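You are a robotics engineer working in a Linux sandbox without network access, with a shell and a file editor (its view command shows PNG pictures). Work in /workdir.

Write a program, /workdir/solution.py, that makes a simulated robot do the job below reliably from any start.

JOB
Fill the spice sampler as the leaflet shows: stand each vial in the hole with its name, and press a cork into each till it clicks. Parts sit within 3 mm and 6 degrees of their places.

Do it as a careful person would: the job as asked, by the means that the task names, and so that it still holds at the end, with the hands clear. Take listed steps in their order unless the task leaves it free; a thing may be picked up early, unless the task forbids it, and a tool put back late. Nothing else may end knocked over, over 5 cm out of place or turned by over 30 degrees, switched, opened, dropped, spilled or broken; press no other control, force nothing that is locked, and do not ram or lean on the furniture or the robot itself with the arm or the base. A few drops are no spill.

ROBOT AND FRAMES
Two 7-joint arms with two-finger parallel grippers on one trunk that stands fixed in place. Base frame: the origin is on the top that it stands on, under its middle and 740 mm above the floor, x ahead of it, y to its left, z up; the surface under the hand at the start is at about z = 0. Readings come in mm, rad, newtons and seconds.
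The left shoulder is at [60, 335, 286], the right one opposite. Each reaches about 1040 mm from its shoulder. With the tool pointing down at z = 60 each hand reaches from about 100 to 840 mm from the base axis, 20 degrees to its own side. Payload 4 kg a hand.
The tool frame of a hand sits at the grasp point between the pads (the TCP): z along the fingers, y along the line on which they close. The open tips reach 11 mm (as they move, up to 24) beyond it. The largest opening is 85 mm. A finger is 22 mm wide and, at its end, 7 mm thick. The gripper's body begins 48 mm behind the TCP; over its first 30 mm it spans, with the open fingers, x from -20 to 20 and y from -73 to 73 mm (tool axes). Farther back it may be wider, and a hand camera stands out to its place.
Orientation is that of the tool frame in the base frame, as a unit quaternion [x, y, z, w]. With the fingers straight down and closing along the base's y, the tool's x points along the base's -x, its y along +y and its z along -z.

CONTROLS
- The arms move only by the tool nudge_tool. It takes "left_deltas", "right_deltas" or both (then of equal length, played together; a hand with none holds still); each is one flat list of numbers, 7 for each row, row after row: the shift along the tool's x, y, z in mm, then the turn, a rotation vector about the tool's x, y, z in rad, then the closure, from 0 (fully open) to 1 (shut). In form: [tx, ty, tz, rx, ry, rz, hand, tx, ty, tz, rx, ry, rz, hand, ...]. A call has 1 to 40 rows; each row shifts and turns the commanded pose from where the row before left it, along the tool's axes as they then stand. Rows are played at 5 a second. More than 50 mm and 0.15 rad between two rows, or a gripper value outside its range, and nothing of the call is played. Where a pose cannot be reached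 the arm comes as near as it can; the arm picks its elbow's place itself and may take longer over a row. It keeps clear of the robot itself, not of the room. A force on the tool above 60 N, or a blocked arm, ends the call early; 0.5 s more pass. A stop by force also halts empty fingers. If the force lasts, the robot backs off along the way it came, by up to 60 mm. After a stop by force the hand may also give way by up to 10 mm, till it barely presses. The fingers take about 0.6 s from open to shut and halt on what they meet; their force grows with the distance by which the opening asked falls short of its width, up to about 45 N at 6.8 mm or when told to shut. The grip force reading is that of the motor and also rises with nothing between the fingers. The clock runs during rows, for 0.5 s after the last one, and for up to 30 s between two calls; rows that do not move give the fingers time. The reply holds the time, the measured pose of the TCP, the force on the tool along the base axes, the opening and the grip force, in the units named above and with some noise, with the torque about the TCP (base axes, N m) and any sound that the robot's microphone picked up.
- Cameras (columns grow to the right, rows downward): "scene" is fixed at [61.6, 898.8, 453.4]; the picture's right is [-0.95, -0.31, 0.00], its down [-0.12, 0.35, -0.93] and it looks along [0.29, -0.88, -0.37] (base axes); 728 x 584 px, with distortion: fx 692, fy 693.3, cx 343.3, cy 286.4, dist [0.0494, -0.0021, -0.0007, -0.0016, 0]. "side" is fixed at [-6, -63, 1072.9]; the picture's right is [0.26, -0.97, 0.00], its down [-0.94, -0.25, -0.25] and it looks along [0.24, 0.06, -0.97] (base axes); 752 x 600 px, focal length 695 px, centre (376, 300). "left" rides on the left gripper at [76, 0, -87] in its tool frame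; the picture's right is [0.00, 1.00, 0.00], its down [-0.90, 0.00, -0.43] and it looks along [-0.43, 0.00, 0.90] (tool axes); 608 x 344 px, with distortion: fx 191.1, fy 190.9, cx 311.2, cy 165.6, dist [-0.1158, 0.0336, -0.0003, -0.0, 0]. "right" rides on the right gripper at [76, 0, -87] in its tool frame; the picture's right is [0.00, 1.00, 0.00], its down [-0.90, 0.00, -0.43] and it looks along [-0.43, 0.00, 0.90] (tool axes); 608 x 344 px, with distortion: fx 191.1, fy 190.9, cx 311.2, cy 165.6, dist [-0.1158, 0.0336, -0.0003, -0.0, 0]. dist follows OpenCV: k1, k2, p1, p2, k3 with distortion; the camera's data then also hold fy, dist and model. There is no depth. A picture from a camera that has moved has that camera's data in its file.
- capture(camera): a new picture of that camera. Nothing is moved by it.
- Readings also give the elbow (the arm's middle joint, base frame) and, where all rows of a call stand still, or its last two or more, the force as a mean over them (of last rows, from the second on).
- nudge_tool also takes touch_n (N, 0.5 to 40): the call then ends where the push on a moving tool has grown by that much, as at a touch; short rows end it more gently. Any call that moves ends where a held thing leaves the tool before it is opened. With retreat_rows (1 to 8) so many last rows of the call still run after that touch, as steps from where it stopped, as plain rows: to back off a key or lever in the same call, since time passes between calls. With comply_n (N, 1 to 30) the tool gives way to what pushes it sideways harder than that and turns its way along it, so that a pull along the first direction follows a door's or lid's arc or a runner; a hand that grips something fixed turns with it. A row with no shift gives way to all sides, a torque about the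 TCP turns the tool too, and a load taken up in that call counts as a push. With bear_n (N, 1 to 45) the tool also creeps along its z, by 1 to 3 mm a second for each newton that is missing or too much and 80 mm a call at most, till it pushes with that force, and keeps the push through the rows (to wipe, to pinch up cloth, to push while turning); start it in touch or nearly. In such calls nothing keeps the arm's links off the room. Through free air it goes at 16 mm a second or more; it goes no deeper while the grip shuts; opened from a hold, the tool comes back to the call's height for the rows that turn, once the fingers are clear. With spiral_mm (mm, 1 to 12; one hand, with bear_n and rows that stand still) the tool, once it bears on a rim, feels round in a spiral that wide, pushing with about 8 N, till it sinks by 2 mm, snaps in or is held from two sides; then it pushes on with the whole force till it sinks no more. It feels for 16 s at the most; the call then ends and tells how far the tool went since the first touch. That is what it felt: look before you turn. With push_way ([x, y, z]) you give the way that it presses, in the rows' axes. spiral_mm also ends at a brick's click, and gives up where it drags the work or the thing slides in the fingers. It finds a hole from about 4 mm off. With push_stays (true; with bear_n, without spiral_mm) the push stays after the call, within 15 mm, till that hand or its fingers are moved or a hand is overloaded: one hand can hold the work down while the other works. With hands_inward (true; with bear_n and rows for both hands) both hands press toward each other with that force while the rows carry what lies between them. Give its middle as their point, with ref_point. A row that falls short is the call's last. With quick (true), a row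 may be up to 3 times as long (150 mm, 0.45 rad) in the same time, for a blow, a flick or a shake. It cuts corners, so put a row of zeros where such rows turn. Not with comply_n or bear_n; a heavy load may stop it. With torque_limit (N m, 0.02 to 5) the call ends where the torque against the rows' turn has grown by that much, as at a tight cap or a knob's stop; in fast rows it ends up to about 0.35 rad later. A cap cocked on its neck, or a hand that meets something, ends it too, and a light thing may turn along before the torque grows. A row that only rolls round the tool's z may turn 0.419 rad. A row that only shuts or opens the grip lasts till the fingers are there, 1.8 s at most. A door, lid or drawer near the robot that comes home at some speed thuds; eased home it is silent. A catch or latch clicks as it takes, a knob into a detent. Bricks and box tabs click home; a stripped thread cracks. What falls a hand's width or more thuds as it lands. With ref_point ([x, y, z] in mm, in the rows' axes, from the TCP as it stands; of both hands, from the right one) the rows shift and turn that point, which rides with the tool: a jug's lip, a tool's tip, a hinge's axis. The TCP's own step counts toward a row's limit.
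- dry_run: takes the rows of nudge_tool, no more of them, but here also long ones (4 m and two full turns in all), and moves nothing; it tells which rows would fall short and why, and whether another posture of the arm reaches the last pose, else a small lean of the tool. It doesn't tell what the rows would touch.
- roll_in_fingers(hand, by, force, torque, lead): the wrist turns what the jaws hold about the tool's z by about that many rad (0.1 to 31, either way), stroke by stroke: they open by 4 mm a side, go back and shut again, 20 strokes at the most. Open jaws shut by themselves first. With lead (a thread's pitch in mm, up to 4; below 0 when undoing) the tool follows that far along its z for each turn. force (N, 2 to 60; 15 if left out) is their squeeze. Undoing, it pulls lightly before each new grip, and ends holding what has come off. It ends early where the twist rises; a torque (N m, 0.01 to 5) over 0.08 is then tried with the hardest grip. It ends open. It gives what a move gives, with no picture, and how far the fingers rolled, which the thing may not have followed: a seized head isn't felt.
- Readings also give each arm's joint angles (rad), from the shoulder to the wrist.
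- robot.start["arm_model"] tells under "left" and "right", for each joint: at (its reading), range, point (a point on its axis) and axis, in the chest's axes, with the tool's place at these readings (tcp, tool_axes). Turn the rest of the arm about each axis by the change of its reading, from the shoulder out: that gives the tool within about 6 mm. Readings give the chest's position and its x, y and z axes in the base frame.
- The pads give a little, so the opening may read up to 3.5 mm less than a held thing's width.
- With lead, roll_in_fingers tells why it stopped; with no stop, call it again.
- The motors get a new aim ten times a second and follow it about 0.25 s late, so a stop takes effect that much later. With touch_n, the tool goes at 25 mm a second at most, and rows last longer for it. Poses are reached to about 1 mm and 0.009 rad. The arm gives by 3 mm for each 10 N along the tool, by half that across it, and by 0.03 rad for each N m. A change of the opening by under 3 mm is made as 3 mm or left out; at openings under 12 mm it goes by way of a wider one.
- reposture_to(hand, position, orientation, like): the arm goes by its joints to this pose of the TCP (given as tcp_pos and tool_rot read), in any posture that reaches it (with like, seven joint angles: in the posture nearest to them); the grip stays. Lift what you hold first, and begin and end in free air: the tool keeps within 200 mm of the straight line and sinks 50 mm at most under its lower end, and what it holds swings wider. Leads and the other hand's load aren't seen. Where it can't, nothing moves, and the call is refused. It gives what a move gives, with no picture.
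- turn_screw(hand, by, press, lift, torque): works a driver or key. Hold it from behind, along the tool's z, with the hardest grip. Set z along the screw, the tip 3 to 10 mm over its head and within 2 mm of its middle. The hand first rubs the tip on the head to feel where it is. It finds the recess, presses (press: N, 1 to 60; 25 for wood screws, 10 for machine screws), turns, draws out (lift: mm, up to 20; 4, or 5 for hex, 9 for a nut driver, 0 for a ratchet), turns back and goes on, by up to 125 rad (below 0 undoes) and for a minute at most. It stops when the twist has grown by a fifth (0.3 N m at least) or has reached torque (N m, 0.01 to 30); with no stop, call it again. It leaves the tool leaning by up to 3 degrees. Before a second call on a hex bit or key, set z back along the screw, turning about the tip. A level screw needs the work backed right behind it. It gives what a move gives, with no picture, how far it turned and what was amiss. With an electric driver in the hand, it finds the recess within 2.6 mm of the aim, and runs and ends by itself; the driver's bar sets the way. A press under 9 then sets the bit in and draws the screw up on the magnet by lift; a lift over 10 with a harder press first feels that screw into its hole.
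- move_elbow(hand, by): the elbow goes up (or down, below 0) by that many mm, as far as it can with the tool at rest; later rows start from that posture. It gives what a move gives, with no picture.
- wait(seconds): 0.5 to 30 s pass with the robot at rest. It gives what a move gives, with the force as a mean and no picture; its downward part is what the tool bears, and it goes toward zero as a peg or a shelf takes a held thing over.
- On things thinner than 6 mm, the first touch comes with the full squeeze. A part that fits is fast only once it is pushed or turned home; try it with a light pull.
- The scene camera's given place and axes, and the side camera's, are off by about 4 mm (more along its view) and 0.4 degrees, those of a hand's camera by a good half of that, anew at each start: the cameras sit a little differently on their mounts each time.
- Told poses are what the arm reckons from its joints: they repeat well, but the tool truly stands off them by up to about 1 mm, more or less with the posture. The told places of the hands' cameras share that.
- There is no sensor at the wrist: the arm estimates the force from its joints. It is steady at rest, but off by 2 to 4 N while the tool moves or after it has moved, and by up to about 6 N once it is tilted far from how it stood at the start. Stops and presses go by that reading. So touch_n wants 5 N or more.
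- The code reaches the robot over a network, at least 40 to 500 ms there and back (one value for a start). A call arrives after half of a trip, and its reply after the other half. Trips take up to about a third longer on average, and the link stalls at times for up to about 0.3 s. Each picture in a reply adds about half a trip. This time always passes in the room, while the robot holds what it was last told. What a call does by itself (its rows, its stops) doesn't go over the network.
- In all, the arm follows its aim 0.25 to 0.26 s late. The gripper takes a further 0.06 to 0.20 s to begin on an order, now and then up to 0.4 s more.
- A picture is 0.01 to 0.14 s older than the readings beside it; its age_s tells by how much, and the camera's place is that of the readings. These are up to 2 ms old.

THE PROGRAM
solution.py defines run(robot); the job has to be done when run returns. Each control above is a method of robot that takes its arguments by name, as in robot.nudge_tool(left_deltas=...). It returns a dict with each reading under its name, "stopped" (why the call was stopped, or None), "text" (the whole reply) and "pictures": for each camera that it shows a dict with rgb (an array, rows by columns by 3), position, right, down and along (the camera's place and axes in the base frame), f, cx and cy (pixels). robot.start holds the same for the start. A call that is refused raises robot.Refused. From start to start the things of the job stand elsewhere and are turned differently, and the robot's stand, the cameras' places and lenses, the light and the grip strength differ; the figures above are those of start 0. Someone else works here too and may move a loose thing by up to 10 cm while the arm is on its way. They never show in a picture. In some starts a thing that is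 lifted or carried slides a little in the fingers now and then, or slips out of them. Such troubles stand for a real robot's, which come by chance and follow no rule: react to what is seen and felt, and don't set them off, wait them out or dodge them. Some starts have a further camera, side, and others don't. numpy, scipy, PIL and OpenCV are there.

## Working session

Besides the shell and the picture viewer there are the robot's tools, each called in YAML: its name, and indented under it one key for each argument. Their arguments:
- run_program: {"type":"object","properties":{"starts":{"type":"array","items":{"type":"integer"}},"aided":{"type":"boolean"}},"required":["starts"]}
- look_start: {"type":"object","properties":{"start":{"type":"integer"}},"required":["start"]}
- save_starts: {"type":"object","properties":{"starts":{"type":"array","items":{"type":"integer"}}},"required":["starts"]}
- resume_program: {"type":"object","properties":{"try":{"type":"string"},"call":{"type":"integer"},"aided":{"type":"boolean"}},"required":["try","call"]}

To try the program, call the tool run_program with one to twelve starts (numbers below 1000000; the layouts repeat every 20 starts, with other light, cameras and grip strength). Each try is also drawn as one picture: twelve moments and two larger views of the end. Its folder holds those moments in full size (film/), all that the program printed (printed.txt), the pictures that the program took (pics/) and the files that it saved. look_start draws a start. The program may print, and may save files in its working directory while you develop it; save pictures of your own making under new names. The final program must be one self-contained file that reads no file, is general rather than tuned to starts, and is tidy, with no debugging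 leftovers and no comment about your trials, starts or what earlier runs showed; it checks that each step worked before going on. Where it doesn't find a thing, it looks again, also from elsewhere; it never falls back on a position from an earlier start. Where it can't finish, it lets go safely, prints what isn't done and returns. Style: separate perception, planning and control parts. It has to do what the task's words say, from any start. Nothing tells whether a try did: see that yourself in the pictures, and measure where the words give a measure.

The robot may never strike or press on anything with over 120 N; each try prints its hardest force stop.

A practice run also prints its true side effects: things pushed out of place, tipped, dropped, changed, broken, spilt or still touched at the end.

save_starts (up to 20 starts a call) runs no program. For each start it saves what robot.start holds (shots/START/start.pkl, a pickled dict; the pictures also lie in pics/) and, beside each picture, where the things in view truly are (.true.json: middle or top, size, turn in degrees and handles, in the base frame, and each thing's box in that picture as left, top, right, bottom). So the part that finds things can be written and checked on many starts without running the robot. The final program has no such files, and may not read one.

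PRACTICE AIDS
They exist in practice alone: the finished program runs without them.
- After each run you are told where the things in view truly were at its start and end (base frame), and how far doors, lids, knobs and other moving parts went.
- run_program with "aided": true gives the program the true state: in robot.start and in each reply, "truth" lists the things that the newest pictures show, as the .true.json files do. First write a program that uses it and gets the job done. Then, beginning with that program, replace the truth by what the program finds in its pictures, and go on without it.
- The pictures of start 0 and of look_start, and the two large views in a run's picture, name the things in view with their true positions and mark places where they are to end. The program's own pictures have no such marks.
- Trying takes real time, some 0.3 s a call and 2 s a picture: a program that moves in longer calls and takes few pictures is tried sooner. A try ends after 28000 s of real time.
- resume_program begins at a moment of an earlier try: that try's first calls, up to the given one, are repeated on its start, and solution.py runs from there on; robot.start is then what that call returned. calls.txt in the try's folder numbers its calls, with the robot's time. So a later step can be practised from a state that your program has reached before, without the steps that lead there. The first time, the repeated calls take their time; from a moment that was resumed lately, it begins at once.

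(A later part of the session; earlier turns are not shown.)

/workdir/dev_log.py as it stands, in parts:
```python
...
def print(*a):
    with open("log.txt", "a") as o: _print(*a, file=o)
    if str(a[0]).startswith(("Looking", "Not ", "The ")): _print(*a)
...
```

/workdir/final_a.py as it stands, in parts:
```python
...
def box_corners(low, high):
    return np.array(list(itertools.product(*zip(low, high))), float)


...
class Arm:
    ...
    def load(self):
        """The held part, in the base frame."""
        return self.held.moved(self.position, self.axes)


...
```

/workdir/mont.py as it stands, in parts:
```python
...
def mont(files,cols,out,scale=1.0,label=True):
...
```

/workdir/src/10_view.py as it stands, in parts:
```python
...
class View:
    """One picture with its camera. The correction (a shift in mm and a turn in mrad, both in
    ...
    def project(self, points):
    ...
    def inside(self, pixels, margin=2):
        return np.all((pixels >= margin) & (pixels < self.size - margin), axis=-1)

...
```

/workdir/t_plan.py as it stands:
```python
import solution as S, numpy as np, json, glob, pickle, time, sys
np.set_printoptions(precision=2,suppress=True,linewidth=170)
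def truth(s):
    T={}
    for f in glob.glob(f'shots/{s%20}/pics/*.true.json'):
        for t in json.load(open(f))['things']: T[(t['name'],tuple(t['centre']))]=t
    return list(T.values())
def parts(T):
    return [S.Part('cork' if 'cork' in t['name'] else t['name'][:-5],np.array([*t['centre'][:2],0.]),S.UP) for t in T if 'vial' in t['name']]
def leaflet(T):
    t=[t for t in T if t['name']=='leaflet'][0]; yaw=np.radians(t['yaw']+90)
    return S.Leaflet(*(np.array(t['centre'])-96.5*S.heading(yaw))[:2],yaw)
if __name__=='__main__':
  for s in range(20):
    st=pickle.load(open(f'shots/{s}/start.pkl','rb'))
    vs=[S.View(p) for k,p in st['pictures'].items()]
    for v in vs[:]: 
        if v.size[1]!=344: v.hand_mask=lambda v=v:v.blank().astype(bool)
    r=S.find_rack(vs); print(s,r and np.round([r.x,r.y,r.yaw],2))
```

run_program:
  starts: [40,41,42,43,44,45,46,47]

```text
start 40: the program ran to its end; ended at 588 s after 382 calls; force stops 0; side effects: none; picture: runs/018_start40/film.png
truly, at the start (base frame, mm): fennel vial middle [419.0, 153.0, 44.0], turned -19.0 degrees; cardamom vial middle [242.0, 405.0, 44.0], turned 4.0 degrees; cacao vial middle [514.0, 433.0, 44.0], turned -49.0 degrees; hibiscus vial middle [432.0, 74.0, 44.0], turned 126.0 degrees; cinnamon vial middle [265.0, 106.0, 44.0], turned -144.0 degrees; chilli vial middle [471.0, 340.0, 44.0], turned 154.0 degrees; pea flower vial middle [394.0, 221.0, 44.0], turned -98.0 degrees; vial cork middle [432.0, -248.0, 13.0], turned -80.0 degrees; vial cork middle [575.0, -195.0, 13.0], turned -153.0 degrees; vial cork middle [214.0, -205.0, 13.0], turned 141.0 degrees; vial cork middle [465.0, -358.0, 13.0], turned -173.0 degrees; vial cork middle [393.0, -31.0,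 13.0], turned 167.0 degrees; vial cork middle [391.0, -348.0, 13.0], turned 58.0 degrees; vial cork middle [213.0, -369.0, 13.0], turned 49.0 degrees; lemongrass canister middle [682.0, -360.0, 72.0], turned -95.0 degrees; leaflet middle [635.0, 75.0, 133.0], turned -86.0 degrees
truly, at the end (base frame, mm): fennel vial middle [335.0, 204.0, 52.0], turned -19.0 degrees; cardamom vial middle [335.0, 156.0, 52.0], turned -26.0 degrees; cacao vial middle [335.0, 109.0, 52.0], turned -65.0 degrees; hibiscus vial middle [335.0, 60.0, 52.0], turned 127.0 degrees; cinnamon vial middle [335.0, 12.0, 52.0], turned 170.0 degrees; chilli vial middle [335.0, -35.0, 52.0], turned 139.0 degrees; pea flower vial middle [335.0, -83.0, 52.0], turned -157.0 degrees; vial cork middle [335.0, 109.0, 97.0], turned -79.0 degrees; vial cork middle [335.0, 60.0, 97.0], turned -151.0 degrees; vial cork middle [335.0, 156.0, 97.0], turned 140.0 degrees; vial cork middle [335.0, -35.0, 97.0], turned -173.0 degrees; vial cork middle [335.0, 204.0, 97.0], turned 123.0 degrees; vial cork middle [335.0, 12.0, 97.0], turned 57.0 degrees; vial cork middle [335.0, -83.0, 97.0], turned 49.0 degrees; chamomile canister middle [677.0, -470.0, 72.0], turned -78.0 degrees; lemongrass canister middle [682.0, -360.0, 72.0], turned -95.0 degrees
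The sampler is filled and corked.

start 41: the program ran to its end; ended at 705 s after 503 calls; force stops 0; side effects: none; picture: runs/018_start41/film.png
truly, at the start (base frame, mm): fennel vial middle [240.0, 301.0, 44.0], turned -82.0 degrees; cardamom vial middle [350.0, 297.0, 44.0], turned 125.0 degrees; cacao vial middle [408.0, 466.0, 44.0], turned -96.0 degrees; hibiscus vial middle [136.0, 308.0, 44.0], turned 102.0 degrees; cinnamon vial middle [235.0, 634.0, 44.0], turned -7.0 degrees; chilli vial middle [166.0, 585.0, 44.0], turned 18.0 degrees; pea flower vial middle [427.0, 332.0, 44.0], turned 93.0 degrees; vial cork middle [196.0, 176.0, 13.0], turned 28.0 degrees; vial cork middle [134.0, 172.0, 13.0], turned -60.0 degrees; vial cork middle [423.0, -109.0, 13.0], turned -76.0 degrees; vial cork middle [340.0, -12.0, 13.0], turned 77.0 degrees; vial cork middle [337.0, 115.0, 13.0], turned -32.0 degrees; vial cork middle [167.0, -146.0, 13.0], turned 145.0 degrees; vial cork middle [381.0, -258.0, 13.0], turned -179.0 degrees; leaflet middle [588.0, 110.0, 133.0], turned -90.0 degrees
truly, at the end (base frame, mm): fennel vial middle [285.0, 254.0, 52.0], turned -82.0 degrees; cardamom vial middle [285.0, 207.0, 52.0], turned 80.0 degrees; cacao vial middle [285.0, 158.0, 52.0], turned -125.0 degrees; hibiscus vial middle [285.0, 110.0, 52.0], turned 56.0 degrees; cinnamon vial middle [285.0, 61.0, 52.0], turned -6.0 degrees; chilli vial middle [284.0, 14.0, 52.0], turned 18.0 degrees; pea flower vial middle [285.0, -33.0, 52.0], turned 78.0 degrees; vial cork middle [285.0, 158.0, 97.0], turned -30.0 degrees; vial cork middle [285.0, 110.0, 97.0], turned -59.0 degrees; vial cork middle [285.0, -33.0, 97.0], turned 136.0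 degrees; vial cork middle [285.0, 207.0, 97.0], turned 32.0 degrees; vial cork middle [285.0, 254.0, 97.0], turned -78.0 degrees; vial cork middle [285.0, 61.0, 97.0], turned 145.0 degrees; vial cork middle [284.0, 14.0, 97.0], turned -179.0 degrees; chamomile canister middle [627.0, -420.0, 72.0], turned -78.0 degrees; lemongrass canister middle [632.0, -310.0, 72.0], turned -95.0 degrees
Looking again: the part slipped out of the fingers.
The sampler is filled and corked.

start 42: the program ran to its end; ended at 548 s after 392 calls; force stops 0; side effects: none; picture: runs/018_start42/film.png
truly, at the start (base frame, mm): fennel vial middle [381.0, 95.0, 44.0], turned -145.0 degrees; cardamom vial middle [462.0, 286.0, 44.0], turned -100.0 degrees; cacao vial middle [424.0, 24.0, 44.0], turned -81.0 degrees; hibiscus vial middle [267.0, 249.0, 44.0], turned -43.0 degrees; cinnamon vial middle [386.0, 229.0, 44.0], turned 169.0 degrees; chilli vial middle [285.0, 339.0, 44.0], turned -89.0 degrees; pea flower vial middle [478.0, 230.0, 44.0], turned 3.0 degrees; vial cork middle [408.0, -82.0, 13.0], turned -55.0 degrees; vial cork middle [405.0, -149.0, 13.0], turned 30.0 degrees; vial cork middle [255.0, -146.0, 13.0], turned 177.0 degrees; vial cork middle [408.0, -352.0, 13.0], turned -112.0 degrees; vial cork middle [391.0, -283.0, 13.0], turned -10.0 degrees; vial cork middle [444.0, -428.0, 13.0], turned -114.0 degrees; vial cork middle [245.0, -246.0, 13.0], turned -142.0 degrees; leaflet middle [638.0, 10.0, 133.0], turned -90.0 degrees; lemongrass canister middle [682.0, -410.0, 72.0], turned -95.0 degrees
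truly, at the end (base frame, mm): fennel vial middle [335.0, 155.0, 52.0], turned -145.0 degrees; cardamom vial middle [334.0, 106.0, 52.0], turned -100.0 degrees; cacao vial middle [335.0, 59.0, 52.0], turned -81.0 degrees; hibiscus vial middle [334.0, 10.0, 52.0], turned -43.0 degrees; cinnamon vial middle [335.0, -37.0, 52.0], turned 170.0 degrees; chilli vial middle [335.0, -86.0, 52.0], turned -75.0 degrees; pea flower vial middle [335.0, -133.0, 52.0], turned 4.0 degrees; vial cork middle [335.0, 155.0, 97.0], turned -84.0 degrees; vial cork middle [334.0, 106.0, 97.0], turned 56.0 degrees; vial cork middle [335.0, 59.0, 97.0], turned -138.0 degrees; vial cork middle [335.0, -86.0, 97.0], turned -111.0 degrees; vial cork middle [335.0, -37.0, 97.0], turned -11.0 degrees; vial cork middle [335.0, -133.0, 97.0], turned -114.0 degrees; vial cork middle [334.0, 10.0, 97.0], turned -141.0 degrees; chamomile canister middle [677.0, -520.0, 72.0], turned -78.0 degrees; lemongrass canister middle [682.0, -410.0, 72.0], turned -95.0 degrees
The sampler is filled and corked.

start 43: the program ran to its end; ended at 723 s after 527 calls; force stops 0; side effects: none; picture: runs/018_start43/film.png
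truly, at the start (base frame, mm): fennel vial middle [390.0, 23.0, 44.0], turned 26.0 degrees; cardamom vial middle [419.0, -123.0, 44.0], turned -101.0 degrees; cacao vial middle [211.0, 37.0, 44.0], turned 141.0 degrees; hibiscus vial middle [404.0, 97.0, 44.0], turned -11.0 degrees; cinnamon vial middle [422.0, -40.0, 44.0], turned -137.0 degrees; chilli vial middle [472.0, 114.0, 44.0], turned -178.0 degrees; pea flower vial middle [424.0, 219.0, 44.0], turned 143.0 degrees; vial cork middle [265.0, -266.0, 13.0], turned -130.0 degrees; vial cork middle [188.0, -122.0, 13.0], turned 46.0 degrees; vial cork middle [239.0, -30.0, 13.0], turned 58.0 degrees; vial cork middle [282.0, -423.0, 13.0], turned 31.0 degrees; vial cork middle [456.0, -251.0, 13.0], turned -125.0 degrees; vial cork middle [256.0, -518.0, 13.0], turned -153.0 degrees; vial cork middle [344.0, -365.0, 13.0], turned -19.0 degrees; leaflet middle [638.0, -40.0, 133.0], turned -90.0 degrees; lemongrass canister middle [682.0, -460.0, 72.0], turned -95.0 degrees
truly, at the end (base frame, mm): fennel vial middle [335.0, 104.0, 52.0], turned 26.0 degrees; cardamom vial middle [335.0, 56.0, 52.0], turned -31.0 degrees; cacao vial middle [335.0, 7.0, 52.0], turned 141.0 degrees; hibiscus vial middle [336.0, -39.0, 52.0], turned -56.0 degrees; cinnamon vial middle [335.0, -88.0, 52.0], turned -137.0 degrees; chilli vial middle [336.0, -136.0, 52.0], turned -179.0 degrees; pea flower vial middle [335.0, -183.0, 52.0], turned 143.0 degrees; vial cork middle [335.0, 7.0, 97.0], turned -131.0 degrees; vial cork middle [335.0, 56.0, 97.0], turned 45.0 degrees; vial cork middle [335.0, 104.0, 97.0], turned 32.0 degrees; vial cork middle [336.0, -136.0, 97.0], turned 60.0 degrees; vial cork middle [336.0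, -39.0, 97.0], turned -123.0 degrees; vial cork middle [335.0, -183.0, 97.0], turned -168.0 degrees; vial cork middle [335.0, -88.0, 97.0], turned -9.0 degrees; lemongrass canister middle [682.0, -460.0, 72.0], turned -95.0 degrees; chamomile canister middle [677.0, -570.0, 72.0], turned -78.0 degrees
Looking again: the part slipped out of the fingers.
The sampler is filled and corked.

start 44: the program ran to its end; ended at 648 s after 460 calls; force stops 0; side effects: none; picture: runs/018_start44/film.png
truly, at the start (base frame, mm): fennel vial middle [339.0, 247.0, 44.0], turned 133.0 degrees; cardamom vial middle [266.0, 172.0, 44.0], turned 27.0 degrees; cacao vial middle [219.0, 252.0, 44.0], turned 77.0 degrees; hibiscus vial middle [201.0, 320.0, 44.0], turned 180.0 degrees; cinnamon vial middle [385.0, -180.0, 44.0], turned -173.0 degrees; chilli vial middle [99.0, 155.0, 44.0], turned 153.0 degrees; pea flower vial middle [372.0, 155.0, 44.0], turned -54.0 degrees; vial cork middle [466.0, -176.0, 13.0], turned -57.0 degrees; vial cork middle [257.0, -75.0, 13.0], turned -100.0 degrees; vial cork middle [389.0, -550.0, 13.0], turned 160.0 degrees; vial cork middle [219.0, -338.0, 13.0], turned 139.0 degrees; vial cork middle [582.0, -452.0, 13.0], turned -123.0 degrees; vial cork middle [485.0, -8.0, 13.0], turned -88.0 degrees; vial cork middle [477.0, -270.0, 13.0], turned -41.0 degrees; leaflet middle [633.0, -31.0, 133.0], turned -91.0 degrees; lemongrass canister middle [682.0, -510.0, 72.0], turned -95.0 degrees
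truly, at the end (base frame, mm): fennel vial middle [335.0, 54.0, 52.0], turned 133.0 degrees; cardamom vial middle [335.0, 7.0, 52.0], turned 23.0 degrees; cacao vial middle [335.0, -42.0, 52.0], turned 79.0 degrees; hibiscus vial middle [335.0, -90.0, 52.0], turned 179.0 degrees; cinnamon vial middle [335.0, -138.0, 52.0], turned -173.0 degrees; chilli vial middle [335.0, -186.0, 52.0], turned 152.0 degrees; pea flower vial middle [335.0, -233.0, 52.0], turned -55.0 degrees; vial cork middle [335.0, 7.0, 97.0], turned -56.0 degrees; vial cork middle [335.0, 54.0, 97.0], turned -146.0 degrees; vial cork middle [335.0, -186.0, 97.0], turned 147.0 degrees; vial cork middle [335.0, -90.0, 97.0], turned 139.0 degrees; vial cork middle [335.0, -233.0, 97.0], turned -93.0 degrees; vial cork middle [335.0, -138.0, 97.0], turned -86.0 degrees; vial cork middle [335.0, -42.0, 97.0], turned -40.0 degrees; lemongrass canister middle [682.0, -510.0, 72.0], turned -95.0 degrees; chamomile canister middle [677.0, -620.0, 72.0], turned -78.0 degrees
Looking again: the part slipped out of the fingers.
The sampler is filled and corked.

start 45: the program ran to its end; ended at 604 s after 414 calls; force stops 0; side effects: none; picture: runs/018_start45/film.png
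truly, at the start (base frame, mm): fennel vial middle [313.0, 270.0, 44.0], turned -51.0 degrees; cardamom vial middle [313.0, 351.0, 44.0], turned -32.0 degrees; cacao vial middle [274.0, 154.0, 44.0], turned -119.0 degrees; hibiscus vial middle [188.0, 217.0, 44.0], turned 39.0 degrees; cinnamon vial middle [139.0, 119.0, 44.0], turned 38.0 degrees; chilli vial middle [371.0, 44.0, 44.0], turned -117.0 degrees; pea flower vial middle [435.0, 195.0, 44.0], turned 20.0 degrees; vial cork middle [151.0, -326.0, 13.0], turned -88.0 degrees; vial cork middle [207.0, -375.0, 13.0], turned -14.0 degrees; vial cork middle [377.0, -315.0, 13.0], turned -90.0 degrees; vial cork middle [469.0, -387.0, 13.0], turned 105.0 degrees; vial cork middle [402.0, -71.0, 13.0], turned -22.0 degrees; vial cork middle [339.0, -230.0, 13.0], turned 64.0 degrees; vial cork middle [185.0, -197.0, 13.0], turned 60.0 degrees; leaflet middle [566.0, -111.0, 133.0], turned -94.0 degrees
truly, at the end (base frame, mm): fennel vial middle [285.0, 55.0, 52.0], turned -51.0 degrees; cardamom vial middle [286.0, 6.0, 52.0], turned -46.0 degrees; cacao vial middle [285.0, -42.0, 52.0], turned -119.0 degrees; hibiscus vial middle [285.0, -90.0, 52.0], turned 39.0 degrees; cinnamon vial middle [285.0, -138.0, 52.0], turned 37.0 degrees; chilli vial middle [286.0, -186.0, 52.0], turned -102.0 degrees; pea flower vial middle [284.0, -234.0, 52.0], turned 20.0 degrees; vial cork middle [285.0, -138.0, 97.0], turned -134.0 degrees; vial cork middle [286.0, -186.0, 97.0], turned 16.0 degrees; vial cork middle [285.0, -90.0, 97.0], turned -90.0 degrees; vial cork middle [284.0, -234.0, 97.0], turned 121.0 degrees; vial cork middle [285.0, 55.0, 97.0], turned -22.0 degrees; vial cork middle [286.0, 6.0, 97.0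], turned 108.0 degrees; vial cork middle [285.0, -42.0, 97.0], turned 59.0 degrees; lemongrass canister middle [632.0, -510.0, 72.0], turned -95.0 degrees; chamomile canister middle [627.0, -620.0, 72.0], turned -78.0 degrees
The sampler is filled and corked.

start 46: the program ran to its end; ended at 799 s after 603 calls; force stops 0; side effects: none; picture: runs/018_start46/film.png
truly, at the start (base frame, mm): fennel vial middle [246.0, 298.0, 44.0], turned 68.0 degrees; cardamom vial middle [333.0, 174.0, 44.0], turned -73.0 degrees; cacao vial middle [403.0, 181.0, 44.0], turned -109.0 degrees; hibiscus vial middle [339.0, 60.0, 44.0], turned 118.0 degrees; cinnamon vial middle [210.0, 207.0, 44.0], turned -124.0 degrees; chilli vial middle [332.0, 265.0, 44.0], turned 23.0 degrees; pea flower vial middle [186.0, 26.0, 44.0], turned -39.0 degrees; vial cork middle [143.0, -169.0, 13.0], turned 161.0 degrees; vial cork middle [335.0, 7.0, 13.0], turned 88.0 degrees; vial cork middle [408.0, 1.0, 13.0], turned -22.0 degrees; vial cork middle [173.0, -287.0, 13.0], turned -91.0 degrees; vial cork middle [379.0, -93.0, 13.0], turned 24.0 degrees; vial cork middle [435.0, -106.0, 13.0], turned 69.0 degrees; vial cork middle [428.0, -165.0, 13.0], turned 85.0 degrees; leaflet middle [595.0, 48.0, 133.0], turned -91.0 degrees; lemongrass canister middle [632.0, -360.0, 72.0], turned -95.0 degrees
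truly, at the end (base frame, mm): fennel vial middle [285.0, 204.0, 52.0], turned 67.0 degrees; cardamom vial middle [285.0, 156.0, 52.0], turned -89.0 degrees; cacao vial middle [285.0, 109.0, 52.0], turned -109.0 degrees; hibiscus vial middle [285.0, 60.0, 52.0], turned 119.0 degrees; cinnamon vial middle [285.0, 12.0, 52.0], turned -166.0 degrees; chilli vial middle [285.0, -36.0, 52.0], turned 23.0 degrees; pea flower vial middle [285.0, -84.0, 52.0], turned -39.0 degrees; vial cork middle [285.0, -36.0, 97.0], turned 161.0 degrees; vial cork middle [285.0, 204.0, 97.0], turned 43.0 degrees; vial cork middle [285.0, 156.0, 97.0], turned -22.0 degrees; vial cork middle [285.0, -84.0, 97.0], turned -90.0 degrees; vial cork middle [285.0, 109.0, 97.0], turned 36.0 degrees; vial cork middle [285.0, 60.0, 97.0], turned 69.0 degrees; vial cork middle [285.0, 12.0, 97.0], turned 80.0 degrees; chamomile canister middle [627.0, -470.0, 72.0], turned -78.0 degrees; lemongrass canister middle [632.0, -360.0, 72.0], turned -95.0 degrees
Looking again: the part slipped out of the fingers.
Looking again: the fingers did not get hold of the cinnamon.
The sampler is filled and corked.

start 47: the program ran to its end; ended at 810 s after 602 calls; force stops 0; side effects: none; picture: runs/018_start47/film.png
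truly, at the start (base frame, mm): fennel vial middle [281.0, 252.0, 44.0], turned -52.0 degrees; cardamom vial middle [237.0, -54.0, 44.0], turned 24.0 degrees; cacao vial middle [373.0, 234.0, 44.0], turned 129.0 degrees; hibiscus vial middle [169.0, 145.0, 44.0], turned 24.0 degrees; cinnamon vial middle [202.0, 246.0, 44.0], turned 138.0 degrees; chilli vial middle [433.0, 310.0, 44.0], turned 52.0 degrees; pea flower vial middle [418.0, 369.0, 44.0], turned -55.0 degrees; vial cork middle [460.0, -391.0, 13.0], turned -18.0 degrees; vial cork middle [442.0, -127.0, 13.0], turned 84.0 degrees; vial cork middle [130.0, -272.0, 13.0], turned 71.0 degrees; vial cork middle [442.0, -213.0, 13.0], turned -57.0 degrees; vial cork middle [157.0, 29.0, 13.0], turned 86.0 degrees; vial cork middle [297.0, -313.0, 13.0], turned 76.0 degrees; vial cork middle [354.0, -450.0, 13.0], turned -90.0 degrees; leaflet middle [638.0, -40.0, 133.0], turned -90.0 degrees
truly, at the end (base frame, mm): fennel vial middle [335.0, 104.0, 52.0], turned -52.0 degrees; cardamom vial middle [335.0, 57.0, 52.0], turned 25.0 degrees; cacao vial middle [335.0, 9.0, 52.0], turned 129.0 degrees; hibiscus vial middle [335.0, -40.0, 52.0], turned 24.0 degrees; cinnamon vial middle [335.0, -88.0, 52.0], turned 138.0 degrees; chilli vial middle [334.0, -136.0, 52.0], turned 52.0 degrees; pea flower vial middle [334.0, -184.0, 52.0], turned -70.0 degrees; vial cork middle [335.0, -88.0, 97.0], turned -17.0 degrees; vial cork middle [335.0, 104.0, 97.0], turned 84.0 degrees; vial cork middle [335.0, -40.0, 97.0], turned 72.0 degrees; vial cork middle [335.0, 57.0, 97.0], turned -57.0 degrees; vial cork middle [91.0, 3.0, 13.0], turned 85.0 degrees; vial cork middle [335.0, 9.0, 97.0], turned 77.0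 degrees; vial cork middle [334.0, -136.0, 97.0], turned -75.0 degrees; lemongrass canister middle [682.0, -460.0, 72.0], turned -95.0 degrees; chamomile canister middle [677.0, -570.0, 72.0], turned -78.0 degrees
Looking again: the cork is not where it was.
Looking again: there is no way to take the cork.
Looking again: there is no way to take the cork.
Looking again: there is no way to take the cork.
Looking again: there is no way to take the cork.
Looking again: there is no way to take the cork.
Not finished, since a step failed again and again. Left to do: vials not in their holes: none; corks not clicked: 1.
```

View /workdir/runs/018_start47/film.png

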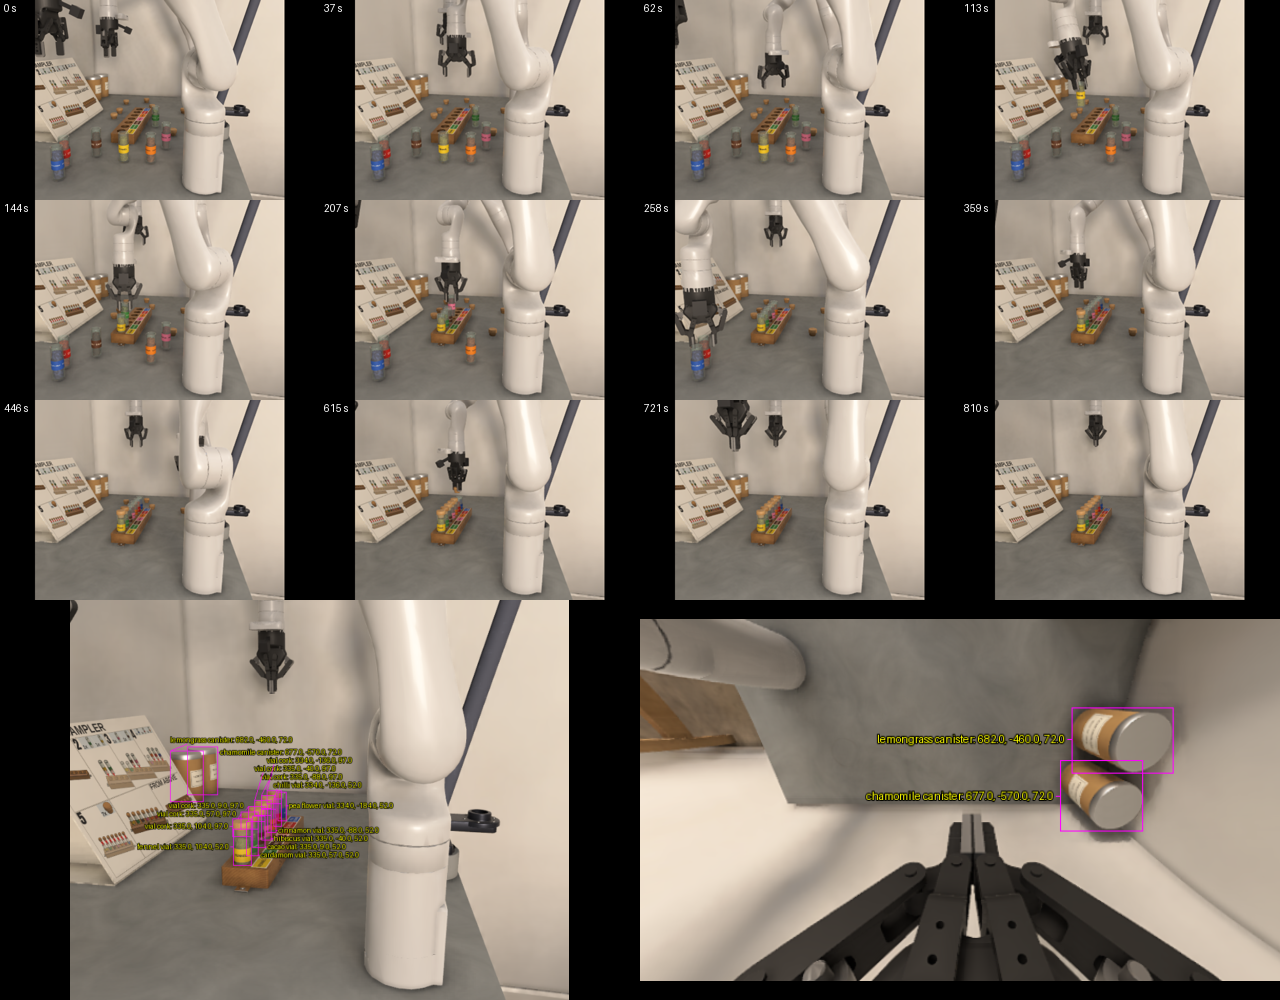

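```bash
cd /workdir; ls runs/018_start47/pics | tail -30 | tr '\n' ' '; ls runs/018_start47/film; tail -5 runs/018_start47/calls.txt; cat mont.py
```

```text
591_left.json 591_left.png 594_left.json 594_left.png 597_left.json 597_left.png 600_left.json 600_left.png 603_left.json 603_left.png 614_right.json 614_right.png 617_right.json 617_right.png 620_right.json 620_right.png 623_right.json 623_right.png 626_right.json 626_right.png 631_left.json 631_left.png 634_left.json 634_left.png 637_left.json 637_left.png 640_left.json 640_left.png 643_left.json 643_left.png 00_0s.png
01_37s.png
02_62s.png
03_113s.png
04_144s.png
05_207s.png
06_258s.png
07_359s.png
08_446s.png
09_615s.png
10_721s.png
11_810s.png
598 805.3 s reposture_to
599 805.5 s dry_run
600 807.7 s nudge_tool
601 807.8 s dry_run
602 809.9 s nudge_tool
import sys,cv2,numpy as np
def mont(files,cols,out,scale=1.0,label=True):
    ims=[cv2.imread(f) for f in files]
    h=max(i.shape[0] for i in ims); w=max(i.shape[1] for i in ims)
    rows=(len(ims)+cols-1)//cols
    W,H=int(w*scale),int(h*scale)
    M=np.zeros((rows*H,cols*W,3),np.uint8)
    for k,(f,i) in enumerate(zip(files,ims)):
        i=cv2.resize(i,None,fx=scale,fy=scale,interpolation=cv2.INTER_AREA if scale<1 else cv2.INTER_CUBIC)[:H,:W]
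        if label: cv2.putText(i,f[-32:],(3,12),0,0.4,(0,255,255),1)
        M[k//cols*H:k//cols*H+i.shape[0],k%cols*W:k%cols*W+i.shape[1]]=i
    cv2.imwrite(out,M)
if __name__=='__main__':
    mont(sys.argv[4:],int(sys.argv[2]),sys.argv[1],float(sys.argv[3]))
```

```bash
cd /workdir; python3 - <<'E'
import json,glob,numpy as np,cv2, solution as S
c=np.array([91,3,13.])
R=[]
for f in sorted(glob.glob('runs/018_start47/pics/*.json')):
    j=json.load(open(f))
    if 'scene' in f or 'side' in f: continue
    if int(f.split('/')[-1][:3])<330: continue
    j['rgb']=cv2.imread(f[:-4]+'png')
    v=S.View(j); p=v.project(c)
    if v.inside(p,20): R.append((np.linalg.norm(v.position-c),f,v.position.round(),p.round()))
R.sort(key=lambda r:r[0])
for r in R[:8]: print(r)
from mont import mont
mont([r[1][:-4]+'png' for r in R[:4]],2,'v/m47.png',1.3)
E
```

```text
(np.float64(243.10721914414637), 'runs/018_start47/pics/355_left.json', array([103., -95., 235.]), array([310., 160.]))
(np.float64(243.340296704019), 'runs/018_start47/pics/349_left.json', array([169.,  65., 235.]), array([312., 161.]))
(np.float64(243.34818676127423), 'runs/018_start47/pics/345_left.json', array([163., -64., 235.]), array([311., 160.]))
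(np.float64(347.3678453743236), 'runs/018_start47/pics/416_left.json', array([393.,  61., 174.]), array([153., 151.]))
(np.float64(356.7200302758453), 'runs/018_start47/pics/389_left.json', array([372., -55., 224.]), array([452., 218.]))
(np.float64(366.8922593895925), 'runs/018_start47/pics/560_left.json', array([311.,  34., 305.]), array([462.,  59.]))
(np.float64(366.997820157014), 'runs/018_start47/pics/520_left.json', array([310.,  35., 306.]), array([463.,  57.]))
(np.float64(367.0488523343998), 'runs/018_start47/pics/339_left.json', array([310.,  35., 306.]), array([463.,  59.]))
```

View /workdir/v/m47.png

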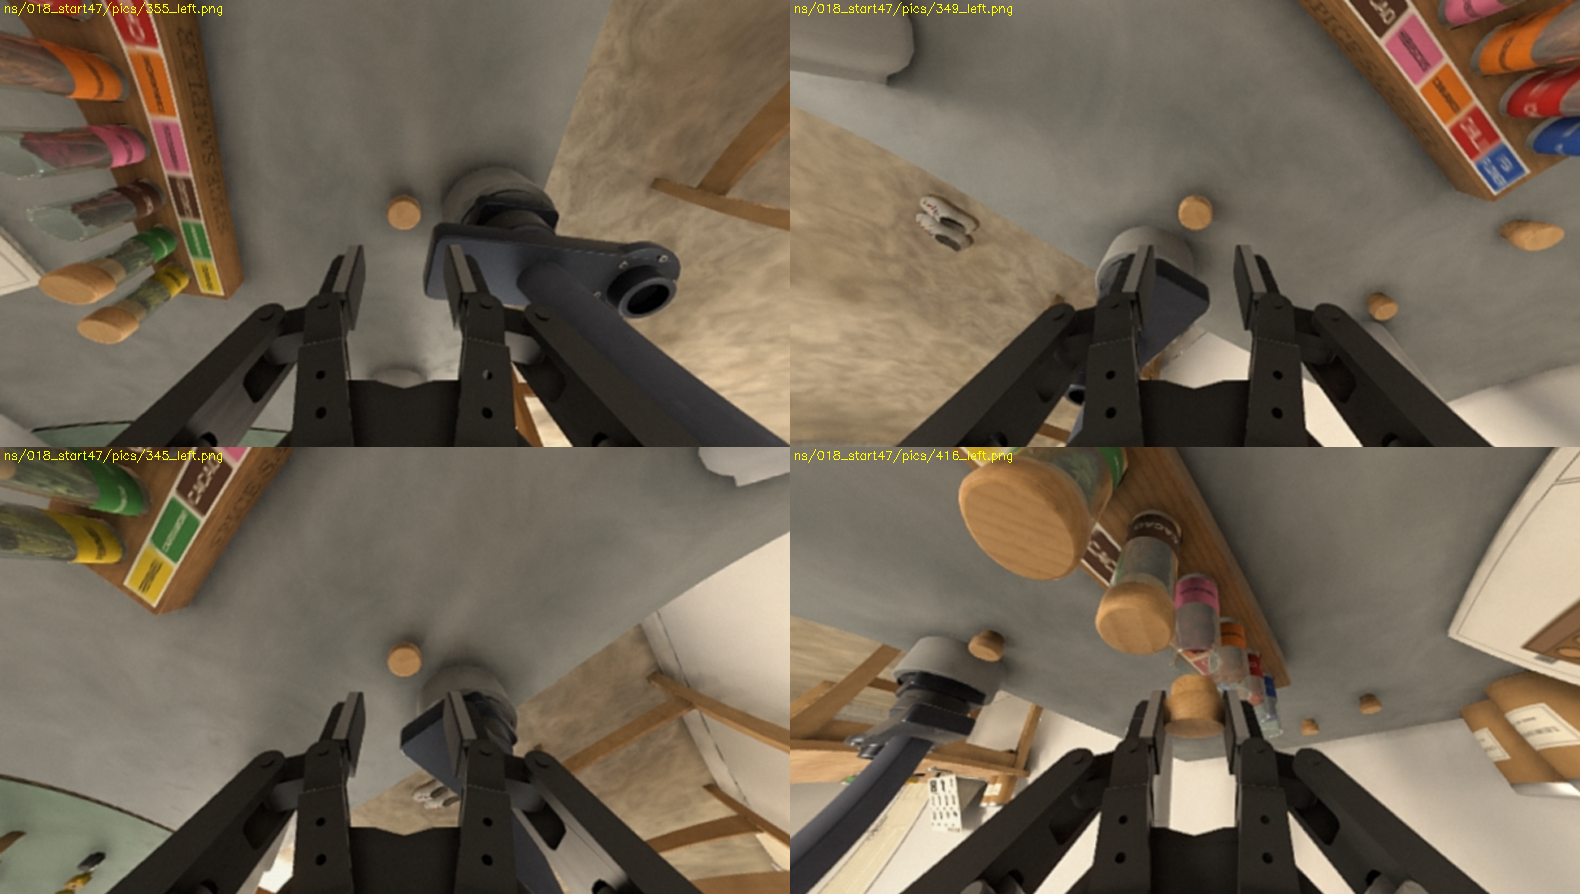

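```bash
cd /workdir; cat > t_mast.py <<'E'
import json,glob,numpy as np,cv2, solution as S, itertools
def ov(n,box,crop):
    f=f'runs/018_start47/pics/{n}_left.json'; j=json.load(open(f)); im=cv2.imread(f[:-4]+'png'); j['rgb']=im; v=S.View(j)
    K=5; im=cv2.resize(im,None,fx=K,fy=K,interpolation=cv2.INTER_CUBIC); im=np.clip((im/255.)**0.6*255,0,255).astype(np.uint8)
    def line(P,c): cv2.polylines(im,[np.round((v.project(P)+.5)*K).astype(np.int32)],False,c,1)
    C=S.box_corners(*box)
    for a,b in itertools.combinations(C,2):
        if (a!=b).sum()==1: line(np.linspace(a,b,10),(0,255,0))
    for z in (0,40,80): line(np.array([[52*np.cos(t),52*np.sin(t),z] for t in np.linspace(0,6.3,40)]),(0,0,255))
    p=v.project(np.array([10,0,60.]))*K; x,y=int(p[0]),int(p[1])
    im=cv2.copyMakeBorder(im,400,400,400,400,cv2.BORDER_CONSTANT)
    return im[y+400-330:y+400+330,x+400-380:x+400+380]
box=((-112,-30,84),(78,30,104))
ims=[ov(n,box,0) for n in (355,416,345,389)]
cv2.imwrite('v/mast.png',np.vstack([np.hstack(ims[:2]),np.hstack(ims[2:])]))
E
python3 t_mast.py; cat fake.py
```

```text
"""Kinematic stand-in for the robot, to test planning and job logic offline."""
import solution as S, numpy as np, pickle, sys, time
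from scipy.spatial.transform import Rotation as Rot
from t_plan import truth, parts, leaflet
np.set_printoptions(precision=2,suppress=True,linewidth=170)
RACK={0:(335,60),1:(285,110),2:(335,10),3:(335,-40),4:(335,-90),5:(285,-90),6:(285,60),7:(335,-40),8:(235,10),9:(335,-40),10:(335,-40),11:(335,60),12:(335,-90),13:(285,60),14:(235,-40),15:(235,-90),16:(235,-40),17:(335,-40),18:(285,10),19:(285,60)}
NAMES=tuple(S.NAME_TINTS)
class Fake:
    class Refused(Exception): pass
    def __init__(s,n,slip,seed):
        s.start=pickle.load(open(f'shots/{n}/start.pkl','rb')); T=truth(n)
        s.parts=parts(T); s.rack=S.Rack(*RACK[n],0.,NAMES); wall=s.rack.y-605; back=s.rack.x+410
        s.room=S.Room(wall,back,wall+1215,leaflet(T),(((back-110,wall,0),(back,wall+232,145)),))
        s.k={h:S.Kinematics(s.start['arm_model'][h],s.start['chest position']) for h in S.HANDS}
        s.q={h:np.array(s.start[h+'_joint angles']) for h in S.HANDS}
        s.p={h:np.array(s.start[h+'_tcp_pos']) for h in S.HANDS}; s.R={h:Rot.from_quat(s.start[h+'_tool_rot']).as_matrix() for h in S.HANDS}
        s.w={h:85. for h in S.HANDS}; s.held={h:None for h in S.HANDS}; s.t=0; s.slip=slip; s.rng=np.random.default_rng(seed); s.picks=0; s.resets=0; s.log=[]; s.drops=0
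    def reply(s,stopped=None,text=''):
        d={'stopped':stopped,'text':text}
        for h in S.HANDS: d.update({h+'_tcp_pos':s.p[h],h+'_tool_rot':Rot.from_matrix(s.R[h]).as_quat(),h+'_width':s.w[h],h+'_joint angles':s.q[h]})
        return d
    def dry_run(s,**k): return {'text':'ok'}
    def track(s,h):
        k=s.k[h]; q=s.q[h]
        for _ in range(3):
            tcp,ax,P,A=k.chain(q); J=np.vstack([np.cross(A,tcp-P).T/1000,A.T]); e=np.append((s.p[h]-tcp)/1000,S.rotvec(s.R[h]@ax.T))
            q=q+J.T@np.linalg.solve(J@J.T+1e-5*np.eye(6),e)
        s.q[h]=q
    def reposture_to(s,hand,position,like,orientation):
        s.resets+=1; s.q[hand]=np.array(like); s.p[hand]=np.array(position); s.R[hand]=Rot.from_quat(orientation).as_matrix(); return s.reply()
    def drop(s,h):
        p=s.held[h].moved(s.p[h],s.R[h]); s.held[h]=None; s.w[h]=0; s.drops+=1
        sc=S.Scene(s.room,s.rack,s.parts,[]); ob=S.Obstacles(sc)
        while True:
            c=p.middle+s.rng.normal(0,60,3); kind=s.rng.choice(3,p=[.3,.4,.3] if p.is_cork else [.15,.85,0])
            ax=[S.UP,S.heading(s.rng.uniform(0,7)),-S.UP][kind]
            q=S.Part(p.name,c-ax*p.length/2,ax).on_table()
            ok=lambda q: ob.distances(np.vstack([q.surface()])).min()>0.3 and q.middle[0]>40
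            if ok(q):
                if q.lying:
                    if s.rng.random()<.4: 
                        q2=q.placed_at(q.middle,S.heading(s.rng.choice([-1,1])*np.pi/2+s.rng.normal(0,.03)))
                        q=q2 if ok(q2) else q
                    d=np.cross(S.UP,q.axis)*s.rng.choice([-1,1])
                    for _ in range(int(s.rng.uniform(0,150))):
                        q2=S.replace(q,foot=q.foot+d)
                        if not ok(q2): break
                        q=q2
                break
        s.parts.append(q); s.log.append(f'DROP {q.name} {q.middle} {q.axis}')
    def nudge_tool(s,touch_n=None,bear_n=None,**k):
        h='left' if 'left_deltas' in k else 'right'; rows=np.reshape(k[h+'_deltas'],(-1,7)); assert len(rows)<=40
        s.t+=.5
        if bear_n:
            d=s.R[h]@rows[:,:3].sum(0)
            if np.linalg.norm(d)>5:
                p=min(s.parts,key=lambda p:np.linalg.norm(p.middle-s.p[h])); p.foot=p.foot+d/2; s.p[h]=s.p[h]+d; s.log.append('DRAG'); return s.reply()
            return s.reply(text='heard: snap')
        for r in rows:
            assert np.linalg.norm(r[:3])<=50 and np.linalg.norm(r[3:6])<=.15,r
            s.t+=.2
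            s.p[h]=s.p[h]+s.R[h]@r[:3]; s.R[h]=s.R[h]@Rot.from_rotvec(r[3:6]).as_matrix(); s.track(h)
            if r[6]==1 and s.w[h]>35:
                g=s.p[h]+s.R[h][:,2]*13; s.w[h]=0
                for p in s.parts:
                    if min(np.linalg.norm(p.point(hh)-g) for hh in S.GRIP_HEIGHTS[p.is_cork])<14:
                        s.parts.remove(p); s.held[h]=p.seen_from(s.p[h],s.R[h]); s.w[h]=2*p.radius; s.picks+=1
                        s.log.append(f'{h[0]} {p.name[:4]} {np.degrees(np.arctan2(s.R[h][2,0],-s.R[h][2,2])):.0f}'); break
            elif r[6]<1:
                s.w[h]=85*(1-r[6])
                if s.held[h]:
                    p=s.held[h].moved(s.p[h],s.R[h]); s.held[h]=None
                    if p.bottom<4: p=p.on_table(); s.log.append('(table)')
                    s.parts.append(p)
            if s.held[h]:
                p=s.held[h].moved(s.p[h],s.R[h])
                if p.bottom>100 and not touch_n and s.rng.random()<s.slip/15: s.drop(h); return s.reply('left')
                inr=abs(p.foot[0]-s.rack.x)<3 and abs(p.foot[1]-s.rack.y)<150
                if touch_n and p.bottom<((84.5 if p.is_cork else 8.5) if inr else 0.5): return s.reply('touch')
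            elif touch_n and s.w[h]==0 and r[2]>0 and s.p[h][2]<(134 if abs(s.p[h][0]-s.rack.x)<5 and abs(s.p[h][1]-s.rack.y)<150 else 55): return s.reply('touch')
        return s.reply()
def play(n,slip=0,seed=0):
    f=Fake(n,slip,seed)
    S.Arm.look=lambda a:type('V',(),{'corrected':lambda v,c:v})()
    S.find_rack=lambda v:f.rack; S.find_room=lambda v,r:f.room; S.calibrate=lambda v,r,c:(r,c,1); S.read_labels=lambda v,r:NAMES
    S.find_parts=lambda v,sc:[S.replace(p) for p in f.parts if p.bottom<4]
    def rp(v,p,sc,any_way=False):
        c=[q for q in f.parts if q.name==p.name and np.linalg.norm(q.middle-p.middle)<25]
        return S.replace(c[0]) if c and v else None
    S.refit_part=rp; S.refit_rack=lambda v,r,m:r; S.covered=lambda *a:None
    t=time.time(); S.print=lambda *a:None if str(a[0]).startswith(('Looking again: the part slip','The sampler')) else print('   ',*a); S.run(f)
    print(n,'placed',sum(p.bottom>4 for p in f.parts),'picks',f.picks,'drops',f.drops,'resets',f.resets,'sim %.0f cpu %.0f'%(f.t,time.time()-t),'drags',f.log.count('DRAG'),'' if sum(p.bottom>4 for p in f.parts)==14 else '| '+', '.join(f.log[-8:]),flush=True)
if __name__=='__main__':
    for n in sys.argv[3:]: play(int(n),float(sys.argv[1]),int(sys.argv[2])+int(n))
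```

View /workdir/v/mast.png

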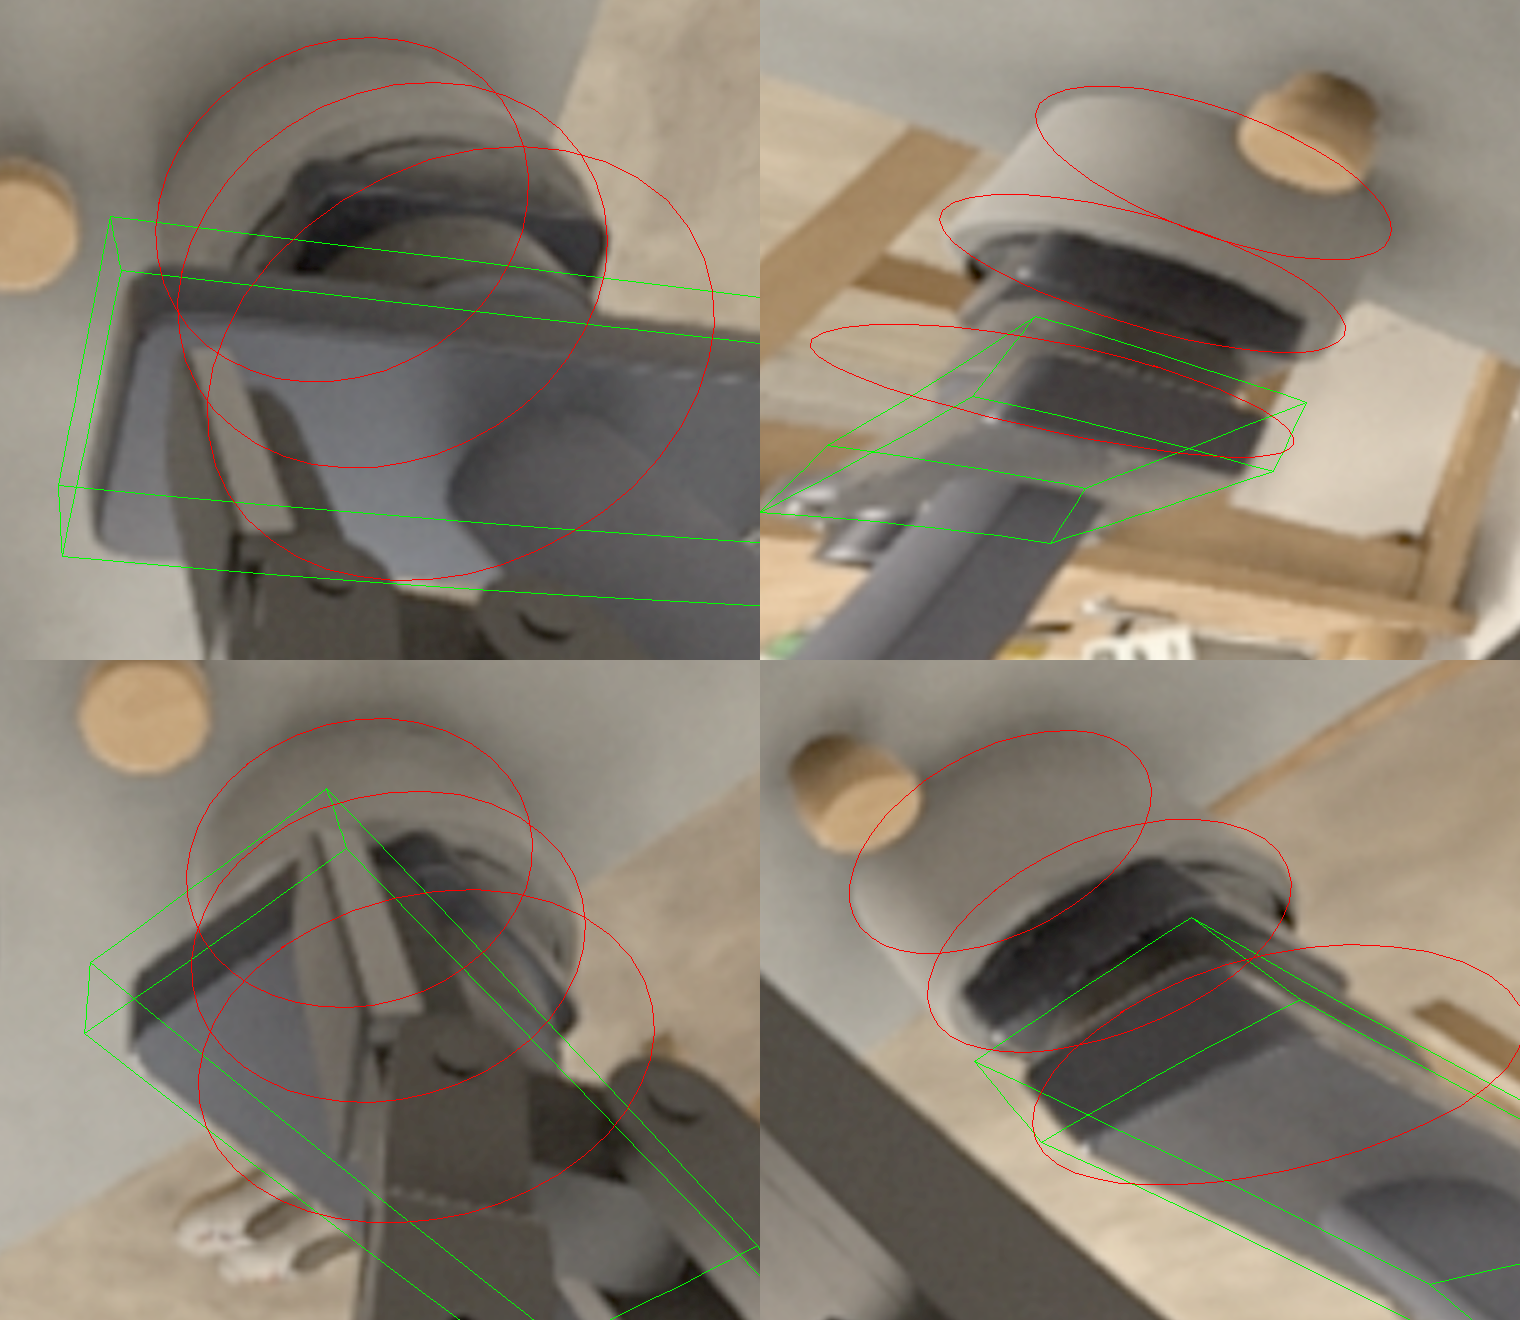

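```bash
cd /workdir; sed -i 's/^box=.*/box=((-112,-25,80),(70,25,102))/; s/for z in (0,40,80): line(np.array(\[\[52\*np.cos(t),52\*np.sin(t),z\]/for z,r in ((0,51),(42,51),(60,42)): line(np.array([[r*np.cos(t),r*np.sin(t),z]/' t_mast.py; python3 t_mast.py; grep -n "MAST_" src/*.py | cut -c1-150
```

```text
src/00_head.py:268:        bodies = [(box_corners(*MAST_BRACKET), 3.0)] + [(box_corners(*box), 5.0) for box in self.room.boxes]
src/05_hand.py:6:MAST_FOOT_RADIUS, MAST_FOOT_TOP = 52.0, 80.0
src/05_hand.py:7:MAST_BRACKET = ((-112.0, -30.0, 0.0), (78.0, 30.0, 104.0))
src/05_hand.py:8:MAST_POLE, MAST_POLE_RADIUS = ((23.0, 0.0, 100.0), (-170.0, 0.0, 800.0)), 24.0
src/40_plan.py:63:        posts.append((0.0, 0.0, MAST_FOOT_RADIUS + 2, MAST_FOOT_TOP))
src/40_plan.py:71:        self.balls = np.array([(*centre, MAST_POLE_RADIUS + 8) for centre in between(*MAST_POLE, 25)] + list(balls))
```

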